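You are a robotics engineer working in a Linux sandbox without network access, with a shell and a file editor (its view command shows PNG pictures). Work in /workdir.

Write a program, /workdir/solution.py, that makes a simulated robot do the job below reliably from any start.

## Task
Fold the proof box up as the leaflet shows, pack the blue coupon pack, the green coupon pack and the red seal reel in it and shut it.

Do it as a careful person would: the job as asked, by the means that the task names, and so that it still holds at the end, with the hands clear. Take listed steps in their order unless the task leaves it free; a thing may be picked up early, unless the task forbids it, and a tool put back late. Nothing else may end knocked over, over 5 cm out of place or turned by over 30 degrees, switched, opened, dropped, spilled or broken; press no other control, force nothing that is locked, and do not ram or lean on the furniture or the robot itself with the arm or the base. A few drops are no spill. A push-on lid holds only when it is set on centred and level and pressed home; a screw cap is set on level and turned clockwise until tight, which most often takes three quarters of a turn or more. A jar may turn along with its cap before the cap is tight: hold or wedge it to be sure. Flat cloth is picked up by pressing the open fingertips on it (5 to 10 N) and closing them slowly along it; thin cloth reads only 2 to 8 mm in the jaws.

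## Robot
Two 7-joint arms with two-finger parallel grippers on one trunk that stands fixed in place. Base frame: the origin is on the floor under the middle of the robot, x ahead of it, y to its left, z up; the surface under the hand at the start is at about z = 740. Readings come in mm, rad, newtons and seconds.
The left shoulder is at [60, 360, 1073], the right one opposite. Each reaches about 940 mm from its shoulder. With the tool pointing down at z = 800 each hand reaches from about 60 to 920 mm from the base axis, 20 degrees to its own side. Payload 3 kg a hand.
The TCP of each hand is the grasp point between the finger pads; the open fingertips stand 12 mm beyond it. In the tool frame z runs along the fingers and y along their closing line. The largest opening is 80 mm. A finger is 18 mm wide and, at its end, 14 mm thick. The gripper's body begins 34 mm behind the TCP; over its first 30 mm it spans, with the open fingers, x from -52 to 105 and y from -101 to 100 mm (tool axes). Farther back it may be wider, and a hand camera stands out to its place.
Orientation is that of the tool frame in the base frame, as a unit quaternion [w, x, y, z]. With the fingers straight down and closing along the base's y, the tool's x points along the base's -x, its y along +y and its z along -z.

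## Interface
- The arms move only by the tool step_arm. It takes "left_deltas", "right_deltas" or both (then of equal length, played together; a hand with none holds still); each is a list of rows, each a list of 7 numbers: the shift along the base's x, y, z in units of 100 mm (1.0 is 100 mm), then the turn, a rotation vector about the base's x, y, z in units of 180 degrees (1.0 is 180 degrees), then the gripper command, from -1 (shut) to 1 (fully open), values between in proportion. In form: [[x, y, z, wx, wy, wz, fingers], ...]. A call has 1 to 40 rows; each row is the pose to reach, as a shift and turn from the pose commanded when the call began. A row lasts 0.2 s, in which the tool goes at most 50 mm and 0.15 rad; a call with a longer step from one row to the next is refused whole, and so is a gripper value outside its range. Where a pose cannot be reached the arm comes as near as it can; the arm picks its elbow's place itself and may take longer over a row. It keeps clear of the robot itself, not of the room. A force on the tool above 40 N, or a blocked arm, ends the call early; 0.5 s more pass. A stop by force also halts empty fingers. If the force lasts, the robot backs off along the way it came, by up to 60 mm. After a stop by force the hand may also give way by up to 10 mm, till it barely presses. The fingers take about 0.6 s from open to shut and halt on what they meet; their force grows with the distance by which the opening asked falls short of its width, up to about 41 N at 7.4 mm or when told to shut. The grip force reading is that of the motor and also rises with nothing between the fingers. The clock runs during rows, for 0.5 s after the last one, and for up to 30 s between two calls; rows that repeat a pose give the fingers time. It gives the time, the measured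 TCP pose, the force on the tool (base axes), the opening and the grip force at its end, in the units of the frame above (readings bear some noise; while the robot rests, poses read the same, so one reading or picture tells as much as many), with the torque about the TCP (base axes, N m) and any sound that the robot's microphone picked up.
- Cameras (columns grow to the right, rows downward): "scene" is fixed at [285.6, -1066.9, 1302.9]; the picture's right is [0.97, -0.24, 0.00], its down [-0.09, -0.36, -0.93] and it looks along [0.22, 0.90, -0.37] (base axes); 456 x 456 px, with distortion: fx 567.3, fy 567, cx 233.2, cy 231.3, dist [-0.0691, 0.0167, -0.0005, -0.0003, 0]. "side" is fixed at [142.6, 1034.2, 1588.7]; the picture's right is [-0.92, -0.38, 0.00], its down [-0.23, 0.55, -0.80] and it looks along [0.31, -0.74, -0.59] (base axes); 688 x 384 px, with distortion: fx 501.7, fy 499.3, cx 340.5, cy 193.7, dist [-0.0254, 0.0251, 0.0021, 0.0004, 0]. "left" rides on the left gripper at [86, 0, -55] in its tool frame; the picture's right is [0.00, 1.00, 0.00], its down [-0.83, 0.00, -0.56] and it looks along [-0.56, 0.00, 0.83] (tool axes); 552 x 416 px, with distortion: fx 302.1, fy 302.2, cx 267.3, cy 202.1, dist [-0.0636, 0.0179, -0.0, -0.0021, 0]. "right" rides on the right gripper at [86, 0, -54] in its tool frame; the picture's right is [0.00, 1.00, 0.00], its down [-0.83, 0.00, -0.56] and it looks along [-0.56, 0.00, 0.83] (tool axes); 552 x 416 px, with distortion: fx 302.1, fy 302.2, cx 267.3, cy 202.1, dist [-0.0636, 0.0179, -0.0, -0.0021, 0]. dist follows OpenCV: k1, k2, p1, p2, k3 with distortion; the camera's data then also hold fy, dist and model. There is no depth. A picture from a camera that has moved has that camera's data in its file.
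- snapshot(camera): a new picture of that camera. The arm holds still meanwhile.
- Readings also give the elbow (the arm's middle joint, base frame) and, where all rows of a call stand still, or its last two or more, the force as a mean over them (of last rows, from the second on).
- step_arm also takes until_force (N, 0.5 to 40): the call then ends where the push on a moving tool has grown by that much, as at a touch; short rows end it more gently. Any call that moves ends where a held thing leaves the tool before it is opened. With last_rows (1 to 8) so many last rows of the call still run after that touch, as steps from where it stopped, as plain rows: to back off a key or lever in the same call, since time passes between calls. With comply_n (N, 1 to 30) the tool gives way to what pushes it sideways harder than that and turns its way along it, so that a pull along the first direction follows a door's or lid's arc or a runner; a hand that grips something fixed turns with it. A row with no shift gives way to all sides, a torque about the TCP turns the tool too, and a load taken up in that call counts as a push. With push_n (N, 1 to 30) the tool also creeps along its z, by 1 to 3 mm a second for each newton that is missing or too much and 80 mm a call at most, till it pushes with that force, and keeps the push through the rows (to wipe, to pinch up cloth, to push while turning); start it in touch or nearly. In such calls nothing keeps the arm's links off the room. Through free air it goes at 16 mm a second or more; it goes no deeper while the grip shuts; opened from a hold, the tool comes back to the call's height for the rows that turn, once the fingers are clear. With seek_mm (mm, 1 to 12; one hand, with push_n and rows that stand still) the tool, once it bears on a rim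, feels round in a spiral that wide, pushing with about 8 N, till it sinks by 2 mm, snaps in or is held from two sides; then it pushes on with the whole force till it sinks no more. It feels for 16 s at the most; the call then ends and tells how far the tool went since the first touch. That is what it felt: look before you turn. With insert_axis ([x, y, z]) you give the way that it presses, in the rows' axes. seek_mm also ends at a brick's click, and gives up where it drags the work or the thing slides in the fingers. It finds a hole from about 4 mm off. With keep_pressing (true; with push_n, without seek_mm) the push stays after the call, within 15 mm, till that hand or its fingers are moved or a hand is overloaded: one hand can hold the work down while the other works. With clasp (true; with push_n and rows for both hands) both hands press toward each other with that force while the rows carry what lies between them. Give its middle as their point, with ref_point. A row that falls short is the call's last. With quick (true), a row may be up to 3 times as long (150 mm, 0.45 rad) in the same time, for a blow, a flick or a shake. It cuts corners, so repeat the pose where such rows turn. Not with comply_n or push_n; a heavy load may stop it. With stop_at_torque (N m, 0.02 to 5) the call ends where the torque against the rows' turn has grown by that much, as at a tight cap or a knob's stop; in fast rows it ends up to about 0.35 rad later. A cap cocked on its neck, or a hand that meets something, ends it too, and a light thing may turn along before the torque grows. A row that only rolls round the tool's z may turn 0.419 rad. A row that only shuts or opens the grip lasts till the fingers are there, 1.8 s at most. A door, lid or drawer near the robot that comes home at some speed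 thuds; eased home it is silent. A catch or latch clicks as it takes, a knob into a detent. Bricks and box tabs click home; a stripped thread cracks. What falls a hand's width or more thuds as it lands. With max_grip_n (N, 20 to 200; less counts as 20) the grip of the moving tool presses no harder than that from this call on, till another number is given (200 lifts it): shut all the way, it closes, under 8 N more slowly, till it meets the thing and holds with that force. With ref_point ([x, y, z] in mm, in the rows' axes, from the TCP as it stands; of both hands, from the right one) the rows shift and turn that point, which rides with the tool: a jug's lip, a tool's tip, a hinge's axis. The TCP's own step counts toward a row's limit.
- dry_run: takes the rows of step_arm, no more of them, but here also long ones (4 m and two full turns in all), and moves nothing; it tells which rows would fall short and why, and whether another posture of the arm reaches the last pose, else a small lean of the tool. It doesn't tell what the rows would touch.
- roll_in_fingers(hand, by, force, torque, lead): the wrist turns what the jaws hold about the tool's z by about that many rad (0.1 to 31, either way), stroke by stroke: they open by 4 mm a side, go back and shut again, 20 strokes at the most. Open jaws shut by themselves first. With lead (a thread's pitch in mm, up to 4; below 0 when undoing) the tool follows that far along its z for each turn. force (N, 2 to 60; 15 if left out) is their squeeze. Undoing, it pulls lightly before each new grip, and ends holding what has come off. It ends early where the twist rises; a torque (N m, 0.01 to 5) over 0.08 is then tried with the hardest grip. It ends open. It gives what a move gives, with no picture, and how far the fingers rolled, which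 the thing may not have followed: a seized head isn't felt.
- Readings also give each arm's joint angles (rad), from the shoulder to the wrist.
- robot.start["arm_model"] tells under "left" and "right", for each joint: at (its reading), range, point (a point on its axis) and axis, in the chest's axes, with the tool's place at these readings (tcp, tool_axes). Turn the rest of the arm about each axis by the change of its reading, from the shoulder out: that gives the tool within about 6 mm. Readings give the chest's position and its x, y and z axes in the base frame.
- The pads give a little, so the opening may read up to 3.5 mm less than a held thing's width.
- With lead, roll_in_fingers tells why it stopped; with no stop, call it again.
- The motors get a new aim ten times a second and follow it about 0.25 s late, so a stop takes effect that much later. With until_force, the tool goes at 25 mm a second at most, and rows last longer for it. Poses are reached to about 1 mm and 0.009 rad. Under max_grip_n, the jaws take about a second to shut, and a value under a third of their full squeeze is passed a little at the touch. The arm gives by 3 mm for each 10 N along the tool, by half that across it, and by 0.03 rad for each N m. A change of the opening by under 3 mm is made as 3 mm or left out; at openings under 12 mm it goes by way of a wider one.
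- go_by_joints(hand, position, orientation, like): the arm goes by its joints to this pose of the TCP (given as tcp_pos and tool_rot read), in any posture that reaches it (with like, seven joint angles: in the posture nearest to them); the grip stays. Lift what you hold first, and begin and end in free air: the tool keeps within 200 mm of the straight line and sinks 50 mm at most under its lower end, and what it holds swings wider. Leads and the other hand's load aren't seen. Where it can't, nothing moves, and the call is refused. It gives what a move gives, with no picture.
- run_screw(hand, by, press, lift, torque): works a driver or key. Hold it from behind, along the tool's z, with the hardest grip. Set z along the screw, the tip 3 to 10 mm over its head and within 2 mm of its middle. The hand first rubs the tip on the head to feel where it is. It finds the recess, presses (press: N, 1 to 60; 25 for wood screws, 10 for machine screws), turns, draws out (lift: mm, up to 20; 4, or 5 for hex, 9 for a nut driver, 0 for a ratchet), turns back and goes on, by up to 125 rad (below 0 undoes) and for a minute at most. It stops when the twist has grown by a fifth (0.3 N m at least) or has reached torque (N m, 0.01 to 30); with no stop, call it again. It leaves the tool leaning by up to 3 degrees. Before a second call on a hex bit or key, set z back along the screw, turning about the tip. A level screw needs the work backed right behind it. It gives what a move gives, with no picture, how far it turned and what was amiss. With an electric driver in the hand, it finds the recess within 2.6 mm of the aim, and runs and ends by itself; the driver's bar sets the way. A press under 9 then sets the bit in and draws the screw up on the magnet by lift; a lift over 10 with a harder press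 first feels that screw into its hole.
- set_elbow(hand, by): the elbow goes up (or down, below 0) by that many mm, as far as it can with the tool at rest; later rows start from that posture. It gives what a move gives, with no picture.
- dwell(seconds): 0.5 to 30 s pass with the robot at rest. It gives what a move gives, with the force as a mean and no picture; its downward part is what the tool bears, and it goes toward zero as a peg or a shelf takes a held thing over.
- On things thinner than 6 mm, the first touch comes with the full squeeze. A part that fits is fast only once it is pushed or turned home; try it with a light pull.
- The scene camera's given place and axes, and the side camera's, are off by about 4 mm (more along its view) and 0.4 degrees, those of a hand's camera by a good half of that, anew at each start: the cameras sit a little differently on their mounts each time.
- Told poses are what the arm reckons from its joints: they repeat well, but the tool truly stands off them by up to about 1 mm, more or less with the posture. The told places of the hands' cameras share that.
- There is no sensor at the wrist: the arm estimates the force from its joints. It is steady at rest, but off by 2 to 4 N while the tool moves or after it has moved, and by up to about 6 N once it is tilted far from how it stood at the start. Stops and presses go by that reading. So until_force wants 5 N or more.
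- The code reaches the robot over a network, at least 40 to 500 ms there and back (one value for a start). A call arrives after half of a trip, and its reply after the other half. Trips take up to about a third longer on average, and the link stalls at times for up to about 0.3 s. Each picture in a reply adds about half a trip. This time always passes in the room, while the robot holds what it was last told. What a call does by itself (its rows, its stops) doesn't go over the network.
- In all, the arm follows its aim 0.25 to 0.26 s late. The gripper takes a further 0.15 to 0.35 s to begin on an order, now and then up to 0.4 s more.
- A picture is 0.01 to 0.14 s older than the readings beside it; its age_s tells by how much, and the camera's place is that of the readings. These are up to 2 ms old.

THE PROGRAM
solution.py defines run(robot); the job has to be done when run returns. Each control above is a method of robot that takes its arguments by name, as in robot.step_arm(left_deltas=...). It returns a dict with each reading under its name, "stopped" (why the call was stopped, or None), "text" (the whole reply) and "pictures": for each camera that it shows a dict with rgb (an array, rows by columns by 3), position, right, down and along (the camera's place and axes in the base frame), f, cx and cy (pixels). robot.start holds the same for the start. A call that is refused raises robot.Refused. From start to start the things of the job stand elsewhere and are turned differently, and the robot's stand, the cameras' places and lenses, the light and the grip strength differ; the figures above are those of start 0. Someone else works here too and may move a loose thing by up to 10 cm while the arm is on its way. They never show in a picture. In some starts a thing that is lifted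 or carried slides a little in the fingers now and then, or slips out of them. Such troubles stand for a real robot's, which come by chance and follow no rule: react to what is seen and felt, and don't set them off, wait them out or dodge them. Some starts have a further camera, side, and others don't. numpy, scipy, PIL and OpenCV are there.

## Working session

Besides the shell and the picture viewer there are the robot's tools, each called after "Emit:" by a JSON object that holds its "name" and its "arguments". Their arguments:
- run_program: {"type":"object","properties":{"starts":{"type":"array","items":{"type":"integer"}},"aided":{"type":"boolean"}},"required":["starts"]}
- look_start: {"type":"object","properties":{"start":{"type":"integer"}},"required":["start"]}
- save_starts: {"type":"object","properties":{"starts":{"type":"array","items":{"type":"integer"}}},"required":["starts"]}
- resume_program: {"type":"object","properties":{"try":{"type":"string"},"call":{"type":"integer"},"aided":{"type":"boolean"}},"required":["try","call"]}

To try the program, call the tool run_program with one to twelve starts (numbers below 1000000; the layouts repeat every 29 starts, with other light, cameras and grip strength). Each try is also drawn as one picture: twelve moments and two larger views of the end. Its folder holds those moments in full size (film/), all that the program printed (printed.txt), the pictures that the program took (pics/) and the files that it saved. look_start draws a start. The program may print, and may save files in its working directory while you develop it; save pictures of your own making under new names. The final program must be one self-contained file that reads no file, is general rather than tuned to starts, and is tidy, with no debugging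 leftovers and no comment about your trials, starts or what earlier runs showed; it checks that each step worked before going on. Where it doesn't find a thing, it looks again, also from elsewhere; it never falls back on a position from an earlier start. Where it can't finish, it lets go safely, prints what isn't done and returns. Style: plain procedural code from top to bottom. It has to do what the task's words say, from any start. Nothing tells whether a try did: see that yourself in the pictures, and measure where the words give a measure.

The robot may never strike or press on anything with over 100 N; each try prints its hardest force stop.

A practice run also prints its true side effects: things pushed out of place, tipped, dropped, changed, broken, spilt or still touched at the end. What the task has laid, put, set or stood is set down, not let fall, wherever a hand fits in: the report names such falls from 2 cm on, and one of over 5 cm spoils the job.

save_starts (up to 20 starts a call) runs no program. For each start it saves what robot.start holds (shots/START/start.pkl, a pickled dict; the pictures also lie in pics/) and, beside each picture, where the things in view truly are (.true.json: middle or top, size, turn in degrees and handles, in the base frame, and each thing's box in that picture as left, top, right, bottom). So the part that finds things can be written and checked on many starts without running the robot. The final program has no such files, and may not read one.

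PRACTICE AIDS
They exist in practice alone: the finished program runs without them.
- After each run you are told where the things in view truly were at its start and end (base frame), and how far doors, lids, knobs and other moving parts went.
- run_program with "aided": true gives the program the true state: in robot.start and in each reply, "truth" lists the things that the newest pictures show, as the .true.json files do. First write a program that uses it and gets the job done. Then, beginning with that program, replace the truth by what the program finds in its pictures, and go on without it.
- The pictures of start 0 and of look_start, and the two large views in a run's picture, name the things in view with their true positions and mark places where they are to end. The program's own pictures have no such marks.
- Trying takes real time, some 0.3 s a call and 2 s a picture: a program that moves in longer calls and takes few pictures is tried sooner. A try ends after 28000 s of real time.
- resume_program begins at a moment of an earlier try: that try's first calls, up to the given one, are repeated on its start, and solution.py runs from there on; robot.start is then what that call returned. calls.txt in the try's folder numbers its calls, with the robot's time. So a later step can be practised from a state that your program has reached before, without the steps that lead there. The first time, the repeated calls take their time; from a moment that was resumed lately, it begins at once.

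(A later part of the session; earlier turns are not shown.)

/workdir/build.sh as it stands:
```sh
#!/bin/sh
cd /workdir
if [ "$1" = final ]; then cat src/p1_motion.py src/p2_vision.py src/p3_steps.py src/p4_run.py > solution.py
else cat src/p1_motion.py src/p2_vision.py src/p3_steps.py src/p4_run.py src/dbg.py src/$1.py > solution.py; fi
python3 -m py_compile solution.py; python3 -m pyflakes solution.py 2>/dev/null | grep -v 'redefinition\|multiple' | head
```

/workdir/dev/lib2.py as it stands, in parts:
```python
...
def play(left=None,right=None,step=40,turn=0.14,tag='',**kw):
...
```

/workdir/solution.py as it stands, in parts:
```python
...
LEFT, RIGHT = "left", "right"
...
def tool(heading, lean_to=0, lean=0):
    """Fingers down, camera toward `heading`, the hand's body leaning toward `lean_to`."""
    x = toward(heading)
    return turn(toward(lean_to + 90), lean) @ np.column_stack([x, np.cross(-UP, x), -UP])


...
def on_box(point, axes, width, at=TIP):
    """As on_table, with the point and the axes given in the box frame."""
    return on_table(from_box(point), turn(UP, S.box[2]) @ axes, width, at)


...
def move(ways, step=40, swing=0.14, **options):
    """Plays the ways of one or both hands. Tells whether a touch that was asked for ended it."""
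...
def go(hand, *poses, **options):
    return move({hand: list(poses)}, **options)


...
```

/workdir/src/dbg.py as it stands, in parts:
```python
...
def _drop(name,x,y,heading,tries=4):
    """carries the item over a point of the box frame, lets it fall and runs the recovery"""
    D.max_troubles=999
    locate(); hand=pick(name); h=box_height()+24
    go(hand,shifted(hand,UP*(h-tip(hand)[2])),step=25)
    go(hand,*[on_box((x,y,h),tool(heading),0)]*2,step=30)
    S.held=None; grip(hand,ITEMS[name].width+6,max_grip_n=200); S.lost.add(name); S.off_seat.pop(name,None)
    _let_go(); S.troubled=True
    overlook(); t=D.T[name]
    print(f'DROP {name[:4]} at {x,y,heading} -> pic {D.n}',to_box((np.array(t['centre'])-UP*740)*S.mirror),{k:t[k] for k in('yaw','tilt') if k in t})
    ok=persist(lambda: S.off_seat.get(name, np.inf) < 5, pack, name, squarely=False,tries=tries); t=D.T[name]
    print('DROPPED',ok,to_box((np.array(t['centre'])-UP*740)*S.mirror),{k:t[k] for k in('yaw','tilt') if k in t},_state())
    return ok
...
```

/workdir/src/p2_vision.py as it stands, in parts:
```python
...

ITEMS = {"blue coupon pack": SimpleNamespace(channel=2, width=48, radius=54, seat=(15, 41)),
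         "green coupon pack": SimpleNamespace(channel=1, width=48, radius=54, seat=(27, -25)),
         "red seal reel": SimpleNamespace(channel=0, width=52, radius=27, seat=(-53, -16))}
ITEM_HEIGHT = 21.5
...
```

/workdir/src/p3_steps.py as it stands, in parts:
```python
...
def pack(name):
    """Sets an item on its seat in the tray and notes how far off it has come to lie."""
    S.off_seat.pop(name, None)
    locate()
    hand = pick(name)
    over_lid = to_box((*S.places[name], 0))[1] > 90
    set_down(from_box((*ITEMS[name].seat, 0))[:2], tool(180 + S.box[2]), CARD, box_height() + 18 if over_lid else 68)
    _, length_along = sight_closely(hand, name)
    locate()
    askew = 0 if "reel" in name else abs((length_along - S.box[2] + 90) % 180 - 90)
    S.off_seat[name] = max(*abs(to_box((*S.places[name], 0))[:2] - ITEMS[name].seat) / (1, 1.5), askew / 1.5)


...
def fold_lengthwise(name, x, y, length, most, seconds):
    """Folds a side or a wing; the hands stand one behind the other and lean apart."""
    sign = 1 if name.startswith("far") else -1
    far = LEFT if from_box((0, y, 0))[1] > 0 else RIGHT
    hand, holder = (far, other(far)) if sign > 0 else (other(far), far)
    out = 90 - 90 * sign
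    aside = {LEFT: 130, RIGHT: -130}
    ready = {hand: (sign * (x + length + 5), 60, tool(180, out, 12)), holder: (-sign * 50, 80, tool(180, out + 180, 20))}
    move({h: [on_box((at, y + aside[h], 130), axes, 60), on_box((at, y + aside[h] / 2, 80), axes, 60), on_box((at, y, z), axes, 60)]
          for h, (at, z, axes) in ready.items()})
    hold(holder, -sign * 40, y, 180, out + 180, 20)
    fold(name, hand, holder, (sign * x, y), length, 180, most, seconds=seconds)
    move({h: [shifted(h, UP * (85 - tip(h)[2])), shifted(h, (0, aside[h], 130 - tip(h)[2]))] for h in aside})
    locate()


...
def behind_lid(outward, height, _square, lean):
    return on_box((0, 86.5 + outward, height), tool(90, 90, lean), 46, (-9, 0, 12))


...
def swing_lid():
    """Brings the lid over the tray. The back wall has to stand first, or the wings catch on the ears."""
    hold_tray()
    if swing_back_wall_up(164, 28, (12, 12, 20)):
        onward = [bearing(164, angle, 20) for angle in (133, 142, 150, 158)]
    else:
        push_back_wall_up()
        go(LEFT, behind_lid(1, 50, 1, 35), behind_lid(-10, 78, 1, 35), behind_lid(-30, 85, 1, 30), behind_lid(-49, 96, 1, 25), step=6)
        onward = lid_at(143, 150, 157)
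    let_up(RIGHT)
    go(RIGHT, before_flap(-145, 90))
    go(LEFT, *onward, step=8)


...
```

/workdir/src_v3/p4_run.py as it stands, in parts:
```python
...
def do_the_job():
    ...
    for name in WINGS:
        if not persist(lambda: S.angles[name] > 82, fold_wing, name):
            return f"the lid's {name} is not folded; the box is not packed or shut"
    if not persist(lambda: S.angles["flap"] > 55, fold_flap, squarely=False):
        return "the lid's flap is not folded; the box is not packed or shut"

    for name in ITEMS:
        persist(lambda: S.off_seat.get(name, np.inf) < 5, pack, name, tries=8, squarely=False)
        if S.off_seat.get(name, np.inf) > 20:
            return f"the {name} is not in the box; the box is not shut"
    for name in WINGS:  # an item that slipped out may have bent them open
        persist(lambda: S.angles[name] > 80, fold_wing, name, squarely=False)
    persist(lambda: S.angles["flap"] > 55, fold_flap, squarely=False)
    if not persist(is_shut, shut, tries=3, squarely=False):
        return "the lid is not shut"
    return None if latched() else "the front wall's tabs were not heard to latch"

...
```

Emit:
{"name": "run_program", "arguments": {"starts": [212,196,202,204,211,207], "aided": true}}

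```text
start 212: the program ran to its end; ended at 865 s after 477 calls; force stops 1, the hardest at 40 N; side effects: none; picture: runs/140_start212/film.png
truly, at the start (base frame, mm): proof box middle [449.0, -12.0, 741.0], turned -20.0 degrees; blue coupon pack middle [780.0, 338.0, 750.0], turned -168.0 degrees; proof box inside top [449.0, -10.0, 743.0], turned -20.0 degrees; green coupon pack middle [512.0, 357.0, 750.0], turned -8.0 degrees; red seal reel middle [530.0, -259.0, 751.0], turned -112.0 degrees; proof box lid flap middle [558.0, 286.0, 741.0], turned to 0.0 degrees (shut 90.0, open 0.0); proof box lid middle [523.0, 191.0, 741.0], turned to 0.0 degrees (shut 90.0, open 0.0); proof box left lid wing middle [425.0, 230.0, 741.0], turned to 0.0 degrees (shut 90.0, open 0.0); proof box right lid wing middle [624.0, 158.0, 741.0], turned to 0.0 degrees (shut 90.0, open 0.0); proof box front wall middle [411.0, -116.0, 741.0], turned to -0.0 degrees (shut 90.0, open 0.0); proof box right side middle [558.0, -52.0, 741.0], turned to 0.0 degrees (shut 90.0, open 0.0); proof box back wall middle [487.0, 92.0, 741.0], turned to -0.0 degrees (shut 90.0, open 0.0); proof box right front ear middle [519.0, -157.0, 741.0], turned to -0.0 degrees (shut 90.0, open 0.0); proof box wall top middle [401.0, -142.0, 741.0], turned to -0.0 degrees (shut 90.0, open 0.0); proof box inner wall middle [392.0, -167.0, 741.0], turned to 0.0 degrees (shut 90.0, open 0.0); proof box left back ear middle [378.0, 131.0, 741.0], turned to 0.0 degrees (shut 90.0, open 0.0)
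truly, at the end (base frame, mm): proof box middle [490.0, -117.0, 741.0], turned -1.0 degrees; blue coupon pack middle [506.0, -75.0, 753.0], turned 179.0 degrees; proof box inside top [490.0, -116.0, 743.0], turned -1.0 degrees; green coupon pack middle [516.0, -145.0, 753.0], turned -1.0 degrees; red seal reel middle [437.0, -135.0, 754.0], turned -114.0 degrees; proof box wall top middle [488.0, -201.0, 790.0], turned to 89.1 degrees (shut 90.0, open 0.0); proof box lid flap middle [488.0, -193.0, 770.0], turned to 87.0 degrees (shut 90.0, open 0.0); proof box front wall middle [488.0, -204.0, 766.0], turned to 89.4 degrees (shut 90.0, open 0.0); proof box inner wall middle [488.0, -197.0, 766.0], turned to 90.1 degrees (shut 90.0, open 0.0); proof box right front ear middle [550.0, -202.0, 766.0], turned to 89.6 degrees (shut 90.0, open 0.0); proof box left front ear middle [425.0, -199.0, 766.0], turned to 89.6 degrees (shut 90.0, open 0.0); proof box lid middle [490.0, -110.0, 790.0], turned to 92.6 degrees (shut 90.0, open 0.0); proof box right lid wing middle [577.0, -116.0, 771.0], turned to 89.0 degrees (shut 90.0, open 0.0); proof box left lid wing middle [403.0, -111.0, 771.0], turned to 88.4 degrees (shut 90.0, open 0.0); proof box right side middle [582.0, -120.0, 766.0], turned to 89.2 degrees (shut 90.0, open 0.0); proof box left side middle [398.0, -115.0, 766.0], turned to 89.2 degrees (shut 90.0, open 0.0)
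truly, parts that move: proof box lid flap turns from 90 (shut) to 0 (open) degrees: 0 at the start, 0 to 118.5 on the way, 87 at the end; proof box lid turns from 90 (shut) to 0 (open) degrees: 0 at the start, -0.1 to 92.6 on the way, 92.6 at the end; proof box left lid wing turns from 90 (shut) to 0 (open) degrees: 0 at the start, 0 to 151.2 on the way, 88.4 at the end; proof box right lid wing turns from 90 (shut) to 0 (open) degrees: 0 at the start, 0 to 152 on the way, 89 at the end; proof box front wall turns from 90 (shut) to 0 (open) degrees: -0 at the start, -0 to 91.8 on the way, 89.4 at the end; proof box right side turns from 90 (shut) to 0 (open) degrees: 0 at the start, 0 to 145.7 on the way, 89.2 at the end; proof box back wall turns from 90 (shut) to 0 (open) degrees: -0 at the start, -0.7 to 90.6 on the way, 87.3 at the end; proof box right front ear turns from 90 (shut) to 0 (open) degrees: -0 at the start, -26.6 to 140.7 on the way, 89.6 at the end
RESULT None leaflet moved [0. 0. 0.]

start 196: the program ran to its end; ended at 850 s after 446 calls; force stops 0; side effects: none; picture: runs/140_start196/film.png
truly, at the start (base frame, mm): proof box middle [510.0, -61.0, 741.0], turned 1.0 degrees; blue coupon pack middle [429.0, 335.0, 750.0], turned 130.0 degrees; proof box inside top [510.0, -59.0, 743.0], turned 1.0 degrees; green coupon pack middle [721.0, 280.0, 750.0], turned 160.0 degrees; red seal reel middle [462.0, -420.0, 751.0], turned 150.0 degrees; leaflet middle [796.0, -173.0, 873.0], turned -97.0 degrees; proof box right front ear middle [627.0, -172.0, 741.0], turned to -0.0 degrees (shut 90.0, open 0.0); proof box inner wall middle [512.0, -226.0, 741.0], turned to 0.0 degrees (shut 90.0, open 0.0); proof box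 wall top middle [512.0, -199.0, 741.0], turned to -0.0 degrees (shut 90.0, open 0.0); proof box front wall middle [511.0, -171.0, 741.0], turned to -0.0 degrees (shut 90.0, open 0.0); proof box right side middle [626.0, -59.0, 741.0], turned to 0.0 degrees (shut 90.0, open 0.0); proof box lid flap middle [506.0, 257.0, 741.0], turned to 0.0 degrees (shut 90.0, open 0.0); proof box lid middle [507.0, 156.0, 741.0], turned to 0.0 degrees (shut 90.0, open 0.0); proof box right lid wing middle [613.0, 160.0, 741.0], turned to 0.0 degrees (shut 90.0, open 0.0); proof box left front ear middle [396.0, -175.0, 741.0], turned to -0.0 degrees (shut 90.0, open 0.0); proof box left lid wing middle [402.0, 157.0, 741.0], turned to 0.0 degrees (shut 90.0, open 0.0)
truly, at the end (base frame, mm): proof box middle [506.0, -117.0, 741.0], turned 0.0 degrees; blue coupon pack middle [520.0, -73.0, 753.0], turned -180.0 degrees; proof box inside top [506.0, -115.0, 743.0], turned 0.0 degrees; green coupon pack middle [532.0, -143.0, 753.0], turned 179.0 degrees; red seal reel middle [453.0, -134.0, 754.0], turned 150.0 degrees; proof box wall top middle [506.0, -200.0, 790.0], turned to 89.6 degrees (shut 90.0, open 0.0); proof box lid flap middle [506.0, -192.0, 770.0], turned to 86.9 degrees (shut 90.0, open 0.0); proof box front wall middle [506.0, -204.0, 766.0], turned to 89.4 degrees (shut 90.0, open 0.0); proof box inner wall middle [506.0, -196.0, 766.0], turned to 89.5 degrees (shut 90.0, open 0.0); proof box left front ear middle [443.0, -200.0, 766.0], turned to 89.6 degrees (shut 90.0, open 0.0); proof box right front ear middle [569.0, -200.0, 766.0], turned to 89.6 degrees (shut 90.0, open 0.0); proof box lid middle [506.0, -110.0, 789.0], turned to 92.7 degrees (shut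 90.0, open 0.0); proof box left lid wing middle [419.0, -113.0, 771.0], turned to 88.5 degrees (shut 90.0, open 0.0); proof box left side middle [414.0, -117.0, 766.0], turned to 89.2 degrees (shut 90.0, open 0.0); proof box right lid wing middle [593.0, -113.0, 771.0], turned to 88.8 degrees (shut 90.0, open 0.0); proof box right side middle [598.0, -117.0, 766.0], turned to 89.2 degrees (shut 90.0, open 0.0)
truly, parts that move: proof box right front ear turns from 90 (shut) to 0 (open) degrees: -0 at the start, -27.9 to 146.9 on the way, 89.6 at the end; proof box inner wall turns from 90 (shut) to 0 (open) degrees: 0 at the start, 0 to 109.4 on the way, 89.5 at the end; proof box wall top turns from 90 (shut) to 0 (open) degrees: -0 at the start, -0 to 97.3 on the way, 89.6 at the end; proof box front wall turns from 90 (shut) to 0 (open) degrees: -0 at the start, -0 to 91.3 on the way, 89.4 at the end; proof box right side turns from 90 (shut) to 0 (open) degrees: 0 at the start, 0 to 146.6 on the way, 89.2 at the end; proof box lid flap turns from 90 (shut) to 0 (open) degrees: 0 at the start, 0 to 117.7 on the way, 86.9 at the end; proof box lid turns from 90 (shut) to 0 (open) degrees: 0 at the start, -0.2 to 92.7 on the way, 92.7 at the end; proof box right lid wing turns from 90 (shut) to 0 (open) degrees: 0 at the start, 0 to 151.7 on the way, 88.8 at the end
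RESULT None leaflet moved [0. 0. 0.]

start 202: the program ran to its end; ended at 752 s after 484 calls; force stops 0; side effects: none; picture: runs/140_start202/film.png
truly, at the start (base frame, mm): proof box middle [550.0, -106.0, 741.0], turned 20.0 degrees; blue coupon pack middle [449.0, 277.0, 750.0], turned -150.0 degrees; proof box inside top [549.0, -105.0, 743.0], turned 20.0 degrees; green coupon pack middle [453.0, 384.0, 750.0], turned 171.0 degrees; red seal reel middle [481.0, -380.0, 751.0], turned -137.0 degrees; proof box front wall middle [587.0, -210.0, 741.0], turned to -0.0 degrees (shut 90.0, open 0.0); proof box wall top middle [596.0, -236.0, 741.0], turned to -0.0 degrees (shut 90.0, open 0.0); proof box left side middle [441.0, -145.0, 741.0], turned to 0.0 degrees (shut 90.0, open 0.0); proof box left front ear middle [479.0, -251.0, 741.0], turned to -0.0 degrees (shut 90.0, open 0.0); proof box inner wall middle [605.0, -262.0, 741.0], turned to 0.0 degrees (shut 90.0, open 0.0); proof box right side middle [658.0, -67.0, 741.0], turned to 0.0 degrees (shut 90.0, open 0.0); proof box right front ear middle [696.0, -173.0, 741.0], turned to -0.0 degrees (shut 90.0, open 0.0); proof box back wall middle [512.0, -2.0, 741.0], turned to -0.0 degrees (shut 90.0, open 0.0); proof box left back ear middle [404.0, -42.0, 741.0], turned to 0.0 degrees (shut 90.0, open 0.0); leaflet middle [826.0, -185.0, 873.0], turned -77.0 degrees; proof box right back ear middle [621.0, 37.0, 741.0], turned to 0.0 degrees (shut 90.0, open 0.0)
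truly, at the end (base frame, mm): proof box middle [503.0, -117.0, 741.0], turned 0.0 degrees; blue coupon pack middle [517.0, -76.0, 753.0], turned -179.0 degrees; proof box inside top [503.0, -116.0, 743.0], turned 0.0 degrees; green coupon pack middle [528.0, -145.0, 753.0], turned 179.0 degrees; red seal reel middle [450.0, -136.0, 754.0], turned -138.0 degrees; proof box wall top middle [503.0, -201.0, 790.0], turned to 89.0 degrees (shut 90.0, open 0.0); proof box lid flap middle [503.0, -193.0, 770.0], turned to 87.0 degrees (shut 90.0, open 0.0); proof box front wall middle [503.0, -204.0, 766.0], turned to 89.4 degrees (shut 90.0, open 0.0); proof box inner wall middle [503.0, -197.0, 766.0], turned to 90.2 degrees (shut 90.0, open 0.0); proof box left front ear middle [440.0, -200.0, 766.0], turned to 89.6 degrees (shut 90.0, open 0.0); proof box right front ear middle [565.0, -201.0, 766.0], turned to 89.6 degrees (shut 90.0, open 0.0); proof box lid middle [503.0, -110.0, 790.0], turned to 92.6 degrees (shut 90.0, open 0.0); proof box left lid wing middle [415.0, -113.0, 771.0], turned to 88.3 degrees (shut 90.0, open 0.0); proof box left side middle [411.0, -117.0, 766.0], turned to 89.2 degrees (shut 90.0, open 0.0); proof box right lid wing middle [590.0, -114.0, 771.0], turned to 88.6 degrees (shut 90.0, open 0.0); proof box right side middle [595.0, -118.0, 766.0], turned to 89.2 degrees (shut 90.0, open 0.0)
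truly, parts that move: proof box front wall turns from 90 (shut) to 0 (open) degrees: -0 at the start, -0 to 91.9 on the way, 89.4 at the end; proof box wall top turns from 90 (shut) to 0 (open) degrees: -0 at the start, -0 to 97.2 on the way, 89 at the end; proof box left side turns from 90 (shut) to 0 (open) degrees: 0 at the start, 0 to 142.5 on the way, 89.2 at the end; proof box left front ear turns from 90 (shut) to 0 (open) degrees: -0 at the start, -17.8 to 142.1 on the way, 89.6 at the end; proof box inner wall turns from 90 (shut) to 0 (open) degrees: 0 at the start, 0 to 108.7 on the way, 90.2 at the end; proof box right side turns from 90 (shut) to 0 (open) degrees: 0 at the start, 0 to 146.5 on the way, 89.2 at the end; proof box right front ear turns from 90 (shut) to 0 (open) degrees: -0 at the start, -27.9 to 143 on the way, 89.6 at the end; proof box back wall turns from 90 (shut) to 0 (open) degrees: -0 at the start, -0.3 to 90.7 on the way, 87.3 at the end
RESULT None leaflet moved [0. 0. 0.]

start 204: the program ran to its end; ended at 856 s after 547 calls; force stops 1, the hardest at 40 N; side effects: none; picture: runs/140_start204/film.png
truly, at the start (base frame, mm): proof box middle [389.0, 32.0, 741.0], turned 3.0 degrees; blue coupon pack middle [322.0, 469.0, 750.0], turned -134.0 degrees; proof box inside top [389.0, 34.0, 743.0], turned 3.0 degrees; green coupon pack middle [633.0, 329.0, 750.0], turned 9.0 degrees; red seal reel middle [572.0, -326.0, 751.0], turned 156.0 degrees; proof box right lid wing middle [482.0, 257.0, 741.0], turned to 0.0 degrees (shut 90.0, open 0.0); leaflet middle [756.0, 55.0, 873.0], turned -99.0 degrees; proof box right front ear middle [511.0, -74.0, 741.0], turned to -0.0 degrees (shut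 90.0, open 0.0); proof box lid flap middle [372.0, 349.0, 741.0], turned to 0.0 degrees (shut 90.0, open 0.0); proof box right back ear middle [498.0, 149.0, 741.0], turned to 0.0 degrees (shut 90.0, open 0.0); proof box lid middle [377.0, 248.0, 741.0], turned to 0.0 degrees (shut 90.0, open 0.0); proof box inner wall middle [398.0, -133.0, 741.0], turned to 0.0 degrees (shut 90.0, open 0.0); proof box right side middle [505.0, 39.0, 741.0], turned to 0.0 degrees (shut 90.0, open 0.0); proof box wall top middle [397.0, -106.0, 741.0], turned to -0.0 degrees (shut 90.0, open 0.0); proof box front wall middle [395.0, -78.0, 741.0], turned to -0.0 degrees (shut 90.0, open 0.0); proof box back wall middle [383.0, 143.0, 741.0], turned to -0.0 degrees (shut 90.0, open 0.0)
truly, at the end (base frame, mm): proof box middle [439.0, -116.0, 741.0], turned 1.0 degrees; blue coupon pack middle [452.0, -73.0, 753.0], turned -178.0 degrees; proof box inside top [439.0, -114.0, 743.0], turned 1.0 degrees; green coupon pack middle [467.0, -144.0, 753.0], turned 2.0 degrees; red seal reel middle [387.0, -137.0, 754.0], turned 159.0 degrees; proof box wall top middle [441.0, -199.0, 790.0], turned to 88.8 degrees (shut 90.0, open 0.0); proof box lid flap middle [441.0, -191.0, 770.0], turned to 87.0 degrees (shut 90.0, open 0.0); proof box front wall middle [441.0, -203.0, 766.0], turned to 89.4 degrees (shut 90.0, open 0.0); proof box inner wall middle [441.0, -196.0, 766.0], turned to 90.3 degrees (shut 90.0, open 0.0); proof box left front ear middle [379.0, -201.0, 766.0], turned to 89.6 degrees (shut 90.0, open 0.0); proof box lid middle [439.0, -109.0, 790.0], turned to 92.6 degrees (shut 90.0, open 0.0); proof box right front ear middle [504.0, -198.0, 766.0], turned to 89.6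 degrees (shut 90.0, open 0.0); proof box left lid wing middle [352.0, -114.0, 771.0], turned to 88.5 degrees (shut 90.0, open 0.0); proof box left side middle [348.0, -118.0, 766.0], turned to 89.2 degrees (shut 90.0, open 0.0); proof box right lid wing middle [527.0, -110.0, 771.0], turned to 88.7 degrees (shut 90.0, open 0.0); proof box right side middle [531.0, -114.0, 766.0], turned to 89.2 degrees (shut 90.0, open 0.0)
truly, parts that move: proof box right lid wing turns from 90 (shut) to 0 (open) degrees: 0 at the start, 0 to 151.8 on the way, 88.7 at the end; proof box right front ear turns from 90 (shut) to 0 (open) degrees: -0 at the start, -25.9 to 143.3 on the way, 89.6 at the end; proof box lid flap turns from 90 (shut) to 0 (open) degrees: 0 at the start, 0 to 119.4 on the way, 87 at the end; proof box right back ear turns from 90 (shut) to 0 (open) degrees: 0 at the start, -25.8 to 161.1 on the way, 89.4 at the end; proof box lid turns from 90 (shut) to 0 (open) degrees: 0 at the start, -0.2 to 92.6 on the way, 92.6 at the end; proof box inner wall turns from 90 (shut) to 0 (open) degrees: 0 at the start, 0 to 107.8 on the way, 90.3 at the end; proof box right side turns from 90 (shut) to 0 (open) degrees: 0 at the start, 0 to 145.4 on the way, 89.2 at the end; proof box wall top turns from 90 (shut) to 0 (open) degrees: -0 at the start, -0 to 97.4 on the way, 88.8 at the end
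RESULT None leaflet moved [0. 0. 0.]

start 211: the program ran to its end; ended at 1070 s after 674 calls; force stops 0; side effects: none; picture: runs/140_start211/film.png
truly, at the start (base frame, mm): proof box middle [451.0, -193.0, 741.0], turned -6.0 degrees; blue coupon pack middle [640.0, 175.0, 750.0], turned -11.0 degrees; proof box inside top [451.0, -192.0, 743.0], turned -6.0 degrees; green coupon pack middle [509.0, 319.0, 750.0], turned -132.0 degrees; red seal reel middle [323.0, -419.0, 751.0], turned -43.0 degrees; proof box front wall middle [439.0, -304.0, 741.0], turned to -0.0 degrees (shut 90.0, open 0.0); proof box wall top middle [436.0, -331.0, 741.0], turned to -0.0 degrees (shut 90.0, open 0.0); proof box right front ear middle [554.0, -318.0, 741.0], turned to -0.0 degrees (shut 90.0, open 0.0); proof box inner wall middle [433.0, -358.0, 741.0], turned to 0.0 degrees (shut 90.0, open 0.0); proof box right side middle [566.0, -206.0, 741.0], turned to 0.0 degrees (shut 90.0, open 0.0); proof box left front ear middle [324.0, -293.0, 741.0], turned to -0.0 degrees (shut 90.0, open 0.0); proof box left side middle [336.0, -181.0, 741.0], turned to 0.0 degrees (shut 90.0, open 0.0); proof box back wall middle [463.0, -83.0, 741.0], turned to -0.0 degrees (shut 90.0, open 0.0); leaflet middle [736.0, -192.0, 873.0], turned -98.0 degrees; proof box left lid wing middle [370.0, 36.0, 741.0], turned to 0.0 degrees (shut 90.0, open 0.0); proof box right back ear middle [578.0, -96.0, 741.0], turned to 0.0 degrees (shut 90.0, open 0.0)
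truly, at the end (base frame, mm): proof box middle [437.0, -117.0, 741.0], turned 0.0 degrees; blue coupon pack middle [449.0, -58.0, 753.0], turned -2.0 degrees; proof box inside top [437.0, -115.0, 743.0], turned 0.0 degrees; green coupon pack middle [464.0, -145.0, 753.0], turned -180.0 degrees; red seal reel middle [384.0, -138.0, 754.0], turned -40.0 degrees; proof box wall top middle [437.0, -200.0, 790.0], turned to 89.3 degrees (shut 90.0, open 0.0); proof box lid flap middle [437.0, -192.0, 770.0], turned to 86.9 degrees (shut 90.0, open 0.0); proof box front wall middle [437.0, -204.0, 766.0], turned to 89.4 degrees (shut 90.0, open 0.0); proof box inner wall middle [437.0, -197.0, 766.0], turned to 89.8 degrees (shut 90.0, open 0.0); proof box left front ear middle [375.0, -201.0, 766.0], turned to 89.6 degrees (shut 90.0, open 0.0); proof box lid middle [437.0, -110.0, 789.0], turned to 92.7 degrees (shut 90.0, open 0.0); proof box right front ear middle [500.0, -200.0, 766.0], turned to 89.6 degrees (shut 90.0, open 0.0); proof box left lid wing middle [349.0, -113.0, 771.0], turned to 88.4 degrees (shut 90.0, open 0.0); proof box left side middle [345.0, -117.0, 766.0], turned to 89.2 degrees (shut 90.0, open 0.0); proof box right lid wing middle [524.0, -112.0, 771.0], turned to 88.5 degrees (shut 90.0, open 0.0); proof box right side middle [529.0, -116.0, 766.0], turned to 89.2 degrees (shut 90.0, open 0.0)
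truly, parts that move: proof box front wall turns from 90 (shut) to 0 (open) degrees: -0 at the start, -0 to 91.5 on the way, 89.4 at the end; proof box wall top turns from 90 (shut) to 0 (open) degrees: -0 at the start, -0 to 97 on the way, 89.3 at the end; proof box right front ear turns from 90 (shut) to 0 (open) degrees: -0 at the start, -24.6 to 143.9 on the way, 89.6 at the end; proof box inner wall turns from 90 (shut) to 0 (open) degrees: 0 at the start, 0 to 108 on the way, 89.8 at the end; proof box right side turns from 90 (shut) to 0 (open) degrees: 0 at the start, 0 to 145 on the way, 89.2 at the end; proof box left front ear turns from 90 (shut) to 0 (open) degrees: -0 at the start, -27.4 to 142.8 on the way, 89.6 at the end; proof box left side turns from 90 (shut) to 0 (open) degrees: 0 at the start, 0 to 145.9 on the way, 89.2 at the end; proof box back wall turns from 90 (shut) to 0 (open) degrees: -0 at the start, -0.4 to 90.5 on the way, 87.3 at the end
RESULT None leaflet moved [0. 0. 0.]

start 207: the program ran to its end; ended at 836 s after 499 calls; force stops 0; side effects: none; picture: runs/140_start207/film.png
truly, at the start (base frame, mm): proof box middle [588.0, -153.0, 741.0], turned 26.0 degrees; blue coupon pack middle [544.0, 230.0, 750.0], turned -22.0 degrees; proof box inside top [588.0, -151.0, 743.0], turned 26.0 degrees; green coupon pack middle [838.0, 262.0, 750.0], turned 137.0 degrees; red seal reel middle [554.0, -556.0, 751.0], turned 60.0 degrees; proof box left front ear middle [535.0, -305.0, 741.0], turned to -0.0 degrees (shut 90.0, open 0.0); proof box wall top middle [650.0, -277.0, 741.0], turned to -0.0 degrees (shut 90.0, open 0.0); proof box front wall middle [637.0, -252.0, 741.0], turned to -0.0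 degrees (shut 90.0, open 0.0); proof box inner wall middle [662.0, -301.0, 741.0], turned to -0.0 degrees (shut 90.0, open 0.0); proof box left side middle [485.0, -204.0, 741.0], turned to 0.0 degrees (shut 90.0, open 0.0); proof box right lid wing middle [586.0, 91.0, 741.0], turned to 0.0 degrees (shut 90.0, open 0.0); proof box lid flap middle [447.0, 131.0, 741.0], turned to 0.0 degrees (shut 90.0, open 0.0); proof box lid middle [492.0, 41.0, 741.0], turned to -0.0 degrees (shut 90.0, open 0.0); proof box right front ear middle [742.0, -202.0, 741.0], turned to -0.0 degrees (shut 90.0, open 0.0); proof box left back ear middle [436.0, -105.0, 741.0], turned to 0.0 degrees (shut 90.0, open 0.0); proof box right back ear middle [643.0, -3.0, 741.0], turned to 0.0 degrees (shut 90.0, open 0.0)
truly, at the end (base frame, mm): proof box middle [578.0, -113.0, 741.0], turned 1.0 degrees; blue coupon pack middle [593.0, -71.0, 753.0], turned 1.0 degrees; proof box inside top [578.0, -111.0, 743.0], turned 1.0 degrees; green coupon pack middle [607.0, -142.0, 753.0], turned 179.0 degrees; red seal reel middle [525.0, -134.0, 754.0], turned 62.0 degrees; proof box wall top middle [579.0, -197.0, 790.0], turned to 88.8 degrees (shut 90.0, open 0.0); proof box left front ear middle [516.0, -197.0, 766.0], turned to 89.6 degrees (shut 90.0, open 0.0); proof box lid flap middle [579.0, -188.0, 770.0], turned to 86.9 degrees (shut 90.0, open 0.0); proof box front wall middle [579.0, -200.0, 766.0], turned to 89.4 degrees (shut 90.0, open 0.0); proof box inner wall middle [579.0, -193.0, 766.0], turned to 90.4 degrees (shut 90.0, open 0.0); proof box lid middle [578.0, -106.0, 789.0], turned to 92.7 degrees (shut 90.0, open 0.0); proof box left lid wing middle [490.0, -110.0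, 771.0], turned to 88.6 degrees (shut 90.0, open 0.0); proof box left side middle [486.0, -114.0, 766.0], turned to 89.2 degrees (shut 90.0, open 0.0); proof box right front ear middle [641.0, -196.0, 766.0], turned to 89.6 degrees (shut 90.0, open 0.0); proof box right lid wing middle [665.0, -108.0, 771.0], turned to 88.7 degrees (shut 90.0, open 0.0); proof box right side middle [670.0, -112.0, 766.0], turned to 89.2 degrees (shut 90.0, open 0.0)
truly, parts that move: proof box left front ear turns from 90 (shut) to 0 (open) degrees: -0 at the start, -26.5 to 143.9 on the way, 89.6 at the end; proof box wall top turns from 90 (shut) to 0 (open) degrees: -0 at the start, -0 to 97.7 on the way, 88.8 at the end; proof box front wall turns from 90 (shut) to 0 (open) degrees: -0 at the start, -0 to 91.4 on the way, 89.4 at the end; proof box inner wall turns from 90 (shut) to 0 (open) degrees: -0 at the start, -0 to 109.8 on the way, 90.4 at the end; proof box left side turns from 90 (shut) to 0 (open) degrees: 0 at the start, 0 to 145.6 on the way, 89.2 at the end; proof box right lid wing turns from 90 (shut) to 0 (open) degrees: 0 at the start, 0 to 151.7 on the way, 88.7 at the end; proof box lid flap turns from 90 (shut) to 0 (open) degrees: 0 at the start, 0 to 118.8 on the way, 86.9 at the end; proof box lid turns from 90 (shut) to 0 (open) degrees: -0 at the start, -0.1 to 92.8 on the way, 92.7 at the end
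RESULT None leaflet moved [0. 0. 0.]
```

```bash
cd /workdir; sed -n '/fold_flap/,$p' runs/140_start211/dbg.txt | grep -v "TROUBLE" | sed 's/array//; s/err \[.*| TRUE//' | cut -c1-150 | head -60; for s in 212 204; do grep "thud\|limit\|out of reach\|^[a-z ]*: [a-z]" runs/140_start$s/dbg.txt | grep -v ^stock | cut -c1-140; done
```

```text
#357 fold_flap: [ 437.8 -114.7    0.9]  lf=69
#360 pack: [ 438.  -114.8    1. ]  
  #364 sight blue [679.4 200.7] -10 size 49 err (([-0.6,  0.7]), 750, 1)
  #381 sight blue [452.8 -72.6] 0 size 48 err (([-1.2,  0.4]), 753, 0)
#386 pack: [ 438.  -114.8    1. ]  
#389 pack: [ 438.  -114.9    1. ]  
  #392 sight gree [510.4 318.5] 48 size 48 err (([ 1.4, -0.5]), 750, 0)
  #399 [664] pack/set_down/carry_to stopped in row 6 (left hand): the held thing left the tool; the commanded pose is now the measured o ('l', [495.0,
pack green coupon pack: stopped in row 6 (left hand): the held thing left the tool; the commanded pose is now the measured one
#408 persist: [ 437.9 -114.9    1. ]  
#411 pack: [ 437.8 -114.9    1. ]  
  #424 sight gree [492.5 244.1] 8 size 48 err (([ 1.5, -0.9]), 750, 1)
  #438 sight gree [ 463.3 -137.9] 0 size 49 err (([-1.7,  1.1]), 753, -1)
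#443 pack: [ 436.1 -121.2    0.5]  
#446 pack: [ 436.1 -121.2    0.5]  
  #449 sight gree [ 466.3 -139.9] 0 size 48 err (([ 1.3, -0.9]), 753, -1)
pack green coupon pack: the fingers did not get round the green coupon pack
#472 persist: [ 436.1 -120.8    0.5]  
#475 pack: [ 436.2 -120.8    0.5]  
  #478 sight gree [ 438.2 -121.7] 0 size 47 err (([ 1.2, -0.7]), 753, -1)
pack green coupon pack: the fingers did not get round the green coupon pack
  #501 go_by_joints left 
#503 persist: [ 436.1 -120.1    0.5]  
  #505 go_by_joints left 
#507 pack: [ 436.2 -120.2    0.5]  
  #510 sight gree [ 408.5 -107.3] 0 size 48 err (([ 1.5, -1.3]), 753, 0)
pack green coupon pack: the fingers did not get round the green coupon pack
  #532 go_by_joints left 
#534 persist: [ 436.4 -120.1    0.5]  
#537 pack: [ 436.5 -120.1    0.5]  
  #540 sight gree [ 438.7 -119.7] 0 size 48 err (([ 1.7, -0.7]), 753, 0)
pack green coupon pack: the fingers did not get round the green coupon pack
  #562 go_by_joints left 
  #563 go_by_joints right 
#565 persist: [ 436.6 -120.1    0.5]  
  #567 go_by_joints left 
#569 pack: [ 436.5 -120.     0.5]  
  #572 sight gree [ 406.  -124.1] 0 size 47 err (([ 1. , -0.1]), 753, 0)
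  #585 sight gree [ 463.7 -146.3] 0 size 47 err (([ 1.7, -0.3]), 753, 0)
  #588 go_by_joints left 
#590 pack: [ 436.6 -121.2    0.4]  
  #592 go_by_joints left 
#594 pack: [ 436.5 -121.1    0.4]  
  #597 sight red  [ 323.6 -419.4] 0 size 51 err (([ 0.6, -0.4]), 751, 43)
  #610 sight red  [ 384.6 -139.5] 0 size 52 err (([ 1.6, -1.5]), 754, 41)
#614 pack: [ 436.6 -121.     0.5]  
  #637 back_wall_seen 55 true 53 15.7
  #640 back_wall_seen 85 true 82 21.2
  #660 go_by_joints left 
#662 shut: [ 438.3 -116.9    0.4]  lid=93 lf=87
  #666 go_by_joints left 
RESULT None leaflet moved [0. 0. 0.]
  #93 [152] fold_lengthwise/fold/let_up stopped in row 3 (right hand): the force on the tool passed its limit at 40 N (the readings are from
park red seal reel: the red seal reel has moved
pack blue coupon pack: stopped in row 5 (left hand): the held thing left the tool; the commanded pose is now the measured one
  #489 [764] swing_back_wall_up/start_lid/pry stopped in row 15 (right hand): the force on the tool passed its limit at 40 N (the readings a
shut: stopped in row 15 (right hand): the force on the tool passed its limit at 40 N (the readings are from after the stop); the commanded p
```

```bash
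cd /workdir && python3 - <<'EOF'
p='src/p2_vision.py'; s=open(p).read()
s=s.replace('seat=(15, 41))','seat=(15, 41), play=(7, 7.5))').replace('seat=(27, -25))','seat=(27, -25), play=(5.5, 13))').replace('seat=(-53, -16))','seat=(-53, -16), play=(5, 14))')
open(p,'w').write(s)
p='src/p3_steps.py'; s=open(p).read()
s=s.replace('''    """Sets an item on its seat in the tray and notes how far off it has come to lie."""''','''    """Sets an item on its seat in the tray and notes how far off it has come to lie, as a share of its play."""''')
s=s.replace('''ITEMS[name].seat) / (1, 1.5), askew / 1.5)''','''ITEMS[name].seat) / ITEMS[name].play, askew / 7.5)''')
open(p,'w').write(s)
p='src/p4_run.py'; s=open(p).read()
s=s.replace('np.inf) < 5, pack','np.inf) < 1, pack').replace('np.inf) > 20:','np.inf) > 4:')
open(p,'w').write(s)
p='src/dbg.py'; s=open(p).read()
s=s.replace('np.inf) < 5, pack','np.inf) < 1, pack')
open(p,'w').write(s)
EOF
./build.sh final; diff final_v2.py solution.py; awk 'length>130 {print FNR": "length}' solution.py; cp solution.py final_v3.py; rm -rf src_v3; cp -r src src_v3
```

```text
517,519c517,519
< ITEMS = {"blue coupon pack": SimpleNamespace(channel=2, width=48, radius=54, seat=(15, 41)),
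<          "green coupon pack": SimpleNamespace(channel=1, width=48, radius=54, seat=(27, -25)),
<          "red seal reel": SimpleNamespace(channel=0, width=52, radius=27, seat=(-53, -16))}
---
> ITEMS = {"blue coupon pack": SimpleNamespace(channel=2, width=48, radius=54, seat=(15, 41), play=(7, 7.5)),
>          "green coupon pack": SimpleNamespace(channel=1, width=48, radius=54, seat=(27, -25), play=(5.5, 13)),
>          "red seal reel": SimpleNamespace(channel=0, width=52, radius=27, seat=(-53, -16), play=(5, 14))}
546c546
<         if 400 < area < 6500:
---
>         if 400 < area < 6500 and label not in labels[[0, -1]] and label not in labels[:, [0, -1]]:
584a585,589
> def clearance():
>     """Each cell's distance from the things that have no part in the job."""
>     return cv2.distanceTransform(np.uint8(~S.clutter), cv2.DIST_L2, 5) * CELL
> 
> 
817a823,832
> def carry_to(hand, pose):
>     """Where the straight way would brush past something at the back of the table, keeps nearer to the robot."""
>     ends, free = (S.aim[hand], pose), clearance()
>     room = [free.flat[distance_from(point[:2]).argmin()] for point in np.linspace(ends[0][0], pose[0], 20)]
>     if min(room) < min(160, room[0] - 5, room[-1] - 5):
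>         for position, axes, width in ends:
>             go(hand, (np.minimum(position, (S.goal[0] + 30, np.inf, np.inf)), axes, width), step=30)
>     go(hand, pose, pose, step=30)
> 
> 
822c837
<     go(hand, *[on_table((*place, carry + low), axes, 0)] * 2, step=30)
---
>     carry_to(hand, on_table((*place, carry + low), axes, 0))
837c852
<     """Sets an item on its seat in the tray and notes how far off it has come to lie."""
---
>     """Sets an item on its seat in the tray and notes how far off it has come to lie, as a share of its play."""
844,845d858
<     askew = 0 if "reel" in name else abs((length_along - S.box[2] + 90) % 180 - 90)
<     S.off_seat[name] = max(*abs(to_box((*S.places[name], 0))[:2] - ITEMS[name].seat) / (1, 1.5), askew / 1.5)
846a860,861
>     askew = 0 if "reel" in name else abs((length_along - S.box[2] + 90) % 180 - 90)
>     S.off_seat[name] = max(*abs(to_box((*S.places[name], 0))[:2] - ITEMS[name].seat) / ITEMS[name].play, askew / 7.5)
874c889
<     margins = [cv2.distanceTransform(np.uint8(~S.clutter), cv2.DIST_L2, 5) * CELL - 25, room_around_work() - 20]
---
>     margins = [clearance() - 25, room_around_work() - 20]
882a898
>     stand_by(hand)
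1508,1509c1524,1525
<         persist(lambda: S.off_seat.get(name, np.inf) < 5, pack, name, tries=8, squarely=False)
<         if S.off_seat.get(name, np.inf) > 20:
---
>         persist(lambda: S.off_seat.get(name, np.inf) < 1, pack, name, tries=8, squarely=False)
>         if S.off_seat.get(name, np.inf) > 4:
1047: 132
1365: 134
```

```bash
cd /workdir && python3 - <<'EOF'
p='src/p3_steps.py'; s=open(p).read()
s=s.replace('''    ready = {hand: (sign * (x + length + 5), 60, tool(180, out, 12)), holder: (-sign * 50, 80, tool(180, out + 180, 20))}
    move({h: [on_box((at, y + aside[h], 130), axes, 60), on_box((at, y + aside[h] / 2, 80), axes, 60), on_box((at, y, z), axes, 60)]
          for h, (at, z, axes) in ready.items()})
''','''    ready = {hand: (sign * (x + length + 5), 60, tool(180, out, 12)), holder: (-sign * 50, 80, tool(180, out + 180, 20))}
    move({h: [on_box((at, y + aside[h] * share, height), axes, 60) for share, height in ((1, 130), (0.5, 80), (0, z))]
          for h, (at, z, axes) in ready.items()})
''')
s=s.replace('''        go(LEFT, behind_lid(1, 50, 1, 35), behind_lid(-10, 78, 1, 35), behind_lid(-30, 85, 1, 30), behind_lid(-49, 96, 1, 25), step=6)
''','''        go(LEFT, behind_lid(1, 50, 1, 35), behind_lid(-10, 78, 1, 35),
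           behind_lid(-30, 85, 1, 30), behind_lid(-49, 96, 1, 25), step=6)
''')
open(p,'w').write(s)
EOF
./build.sh final; awk 'length>130' solution.py | wc -l; cp solution.py final_v3.py; rm -rf src_v3; cp -r src src_v3
```

```text
0
```

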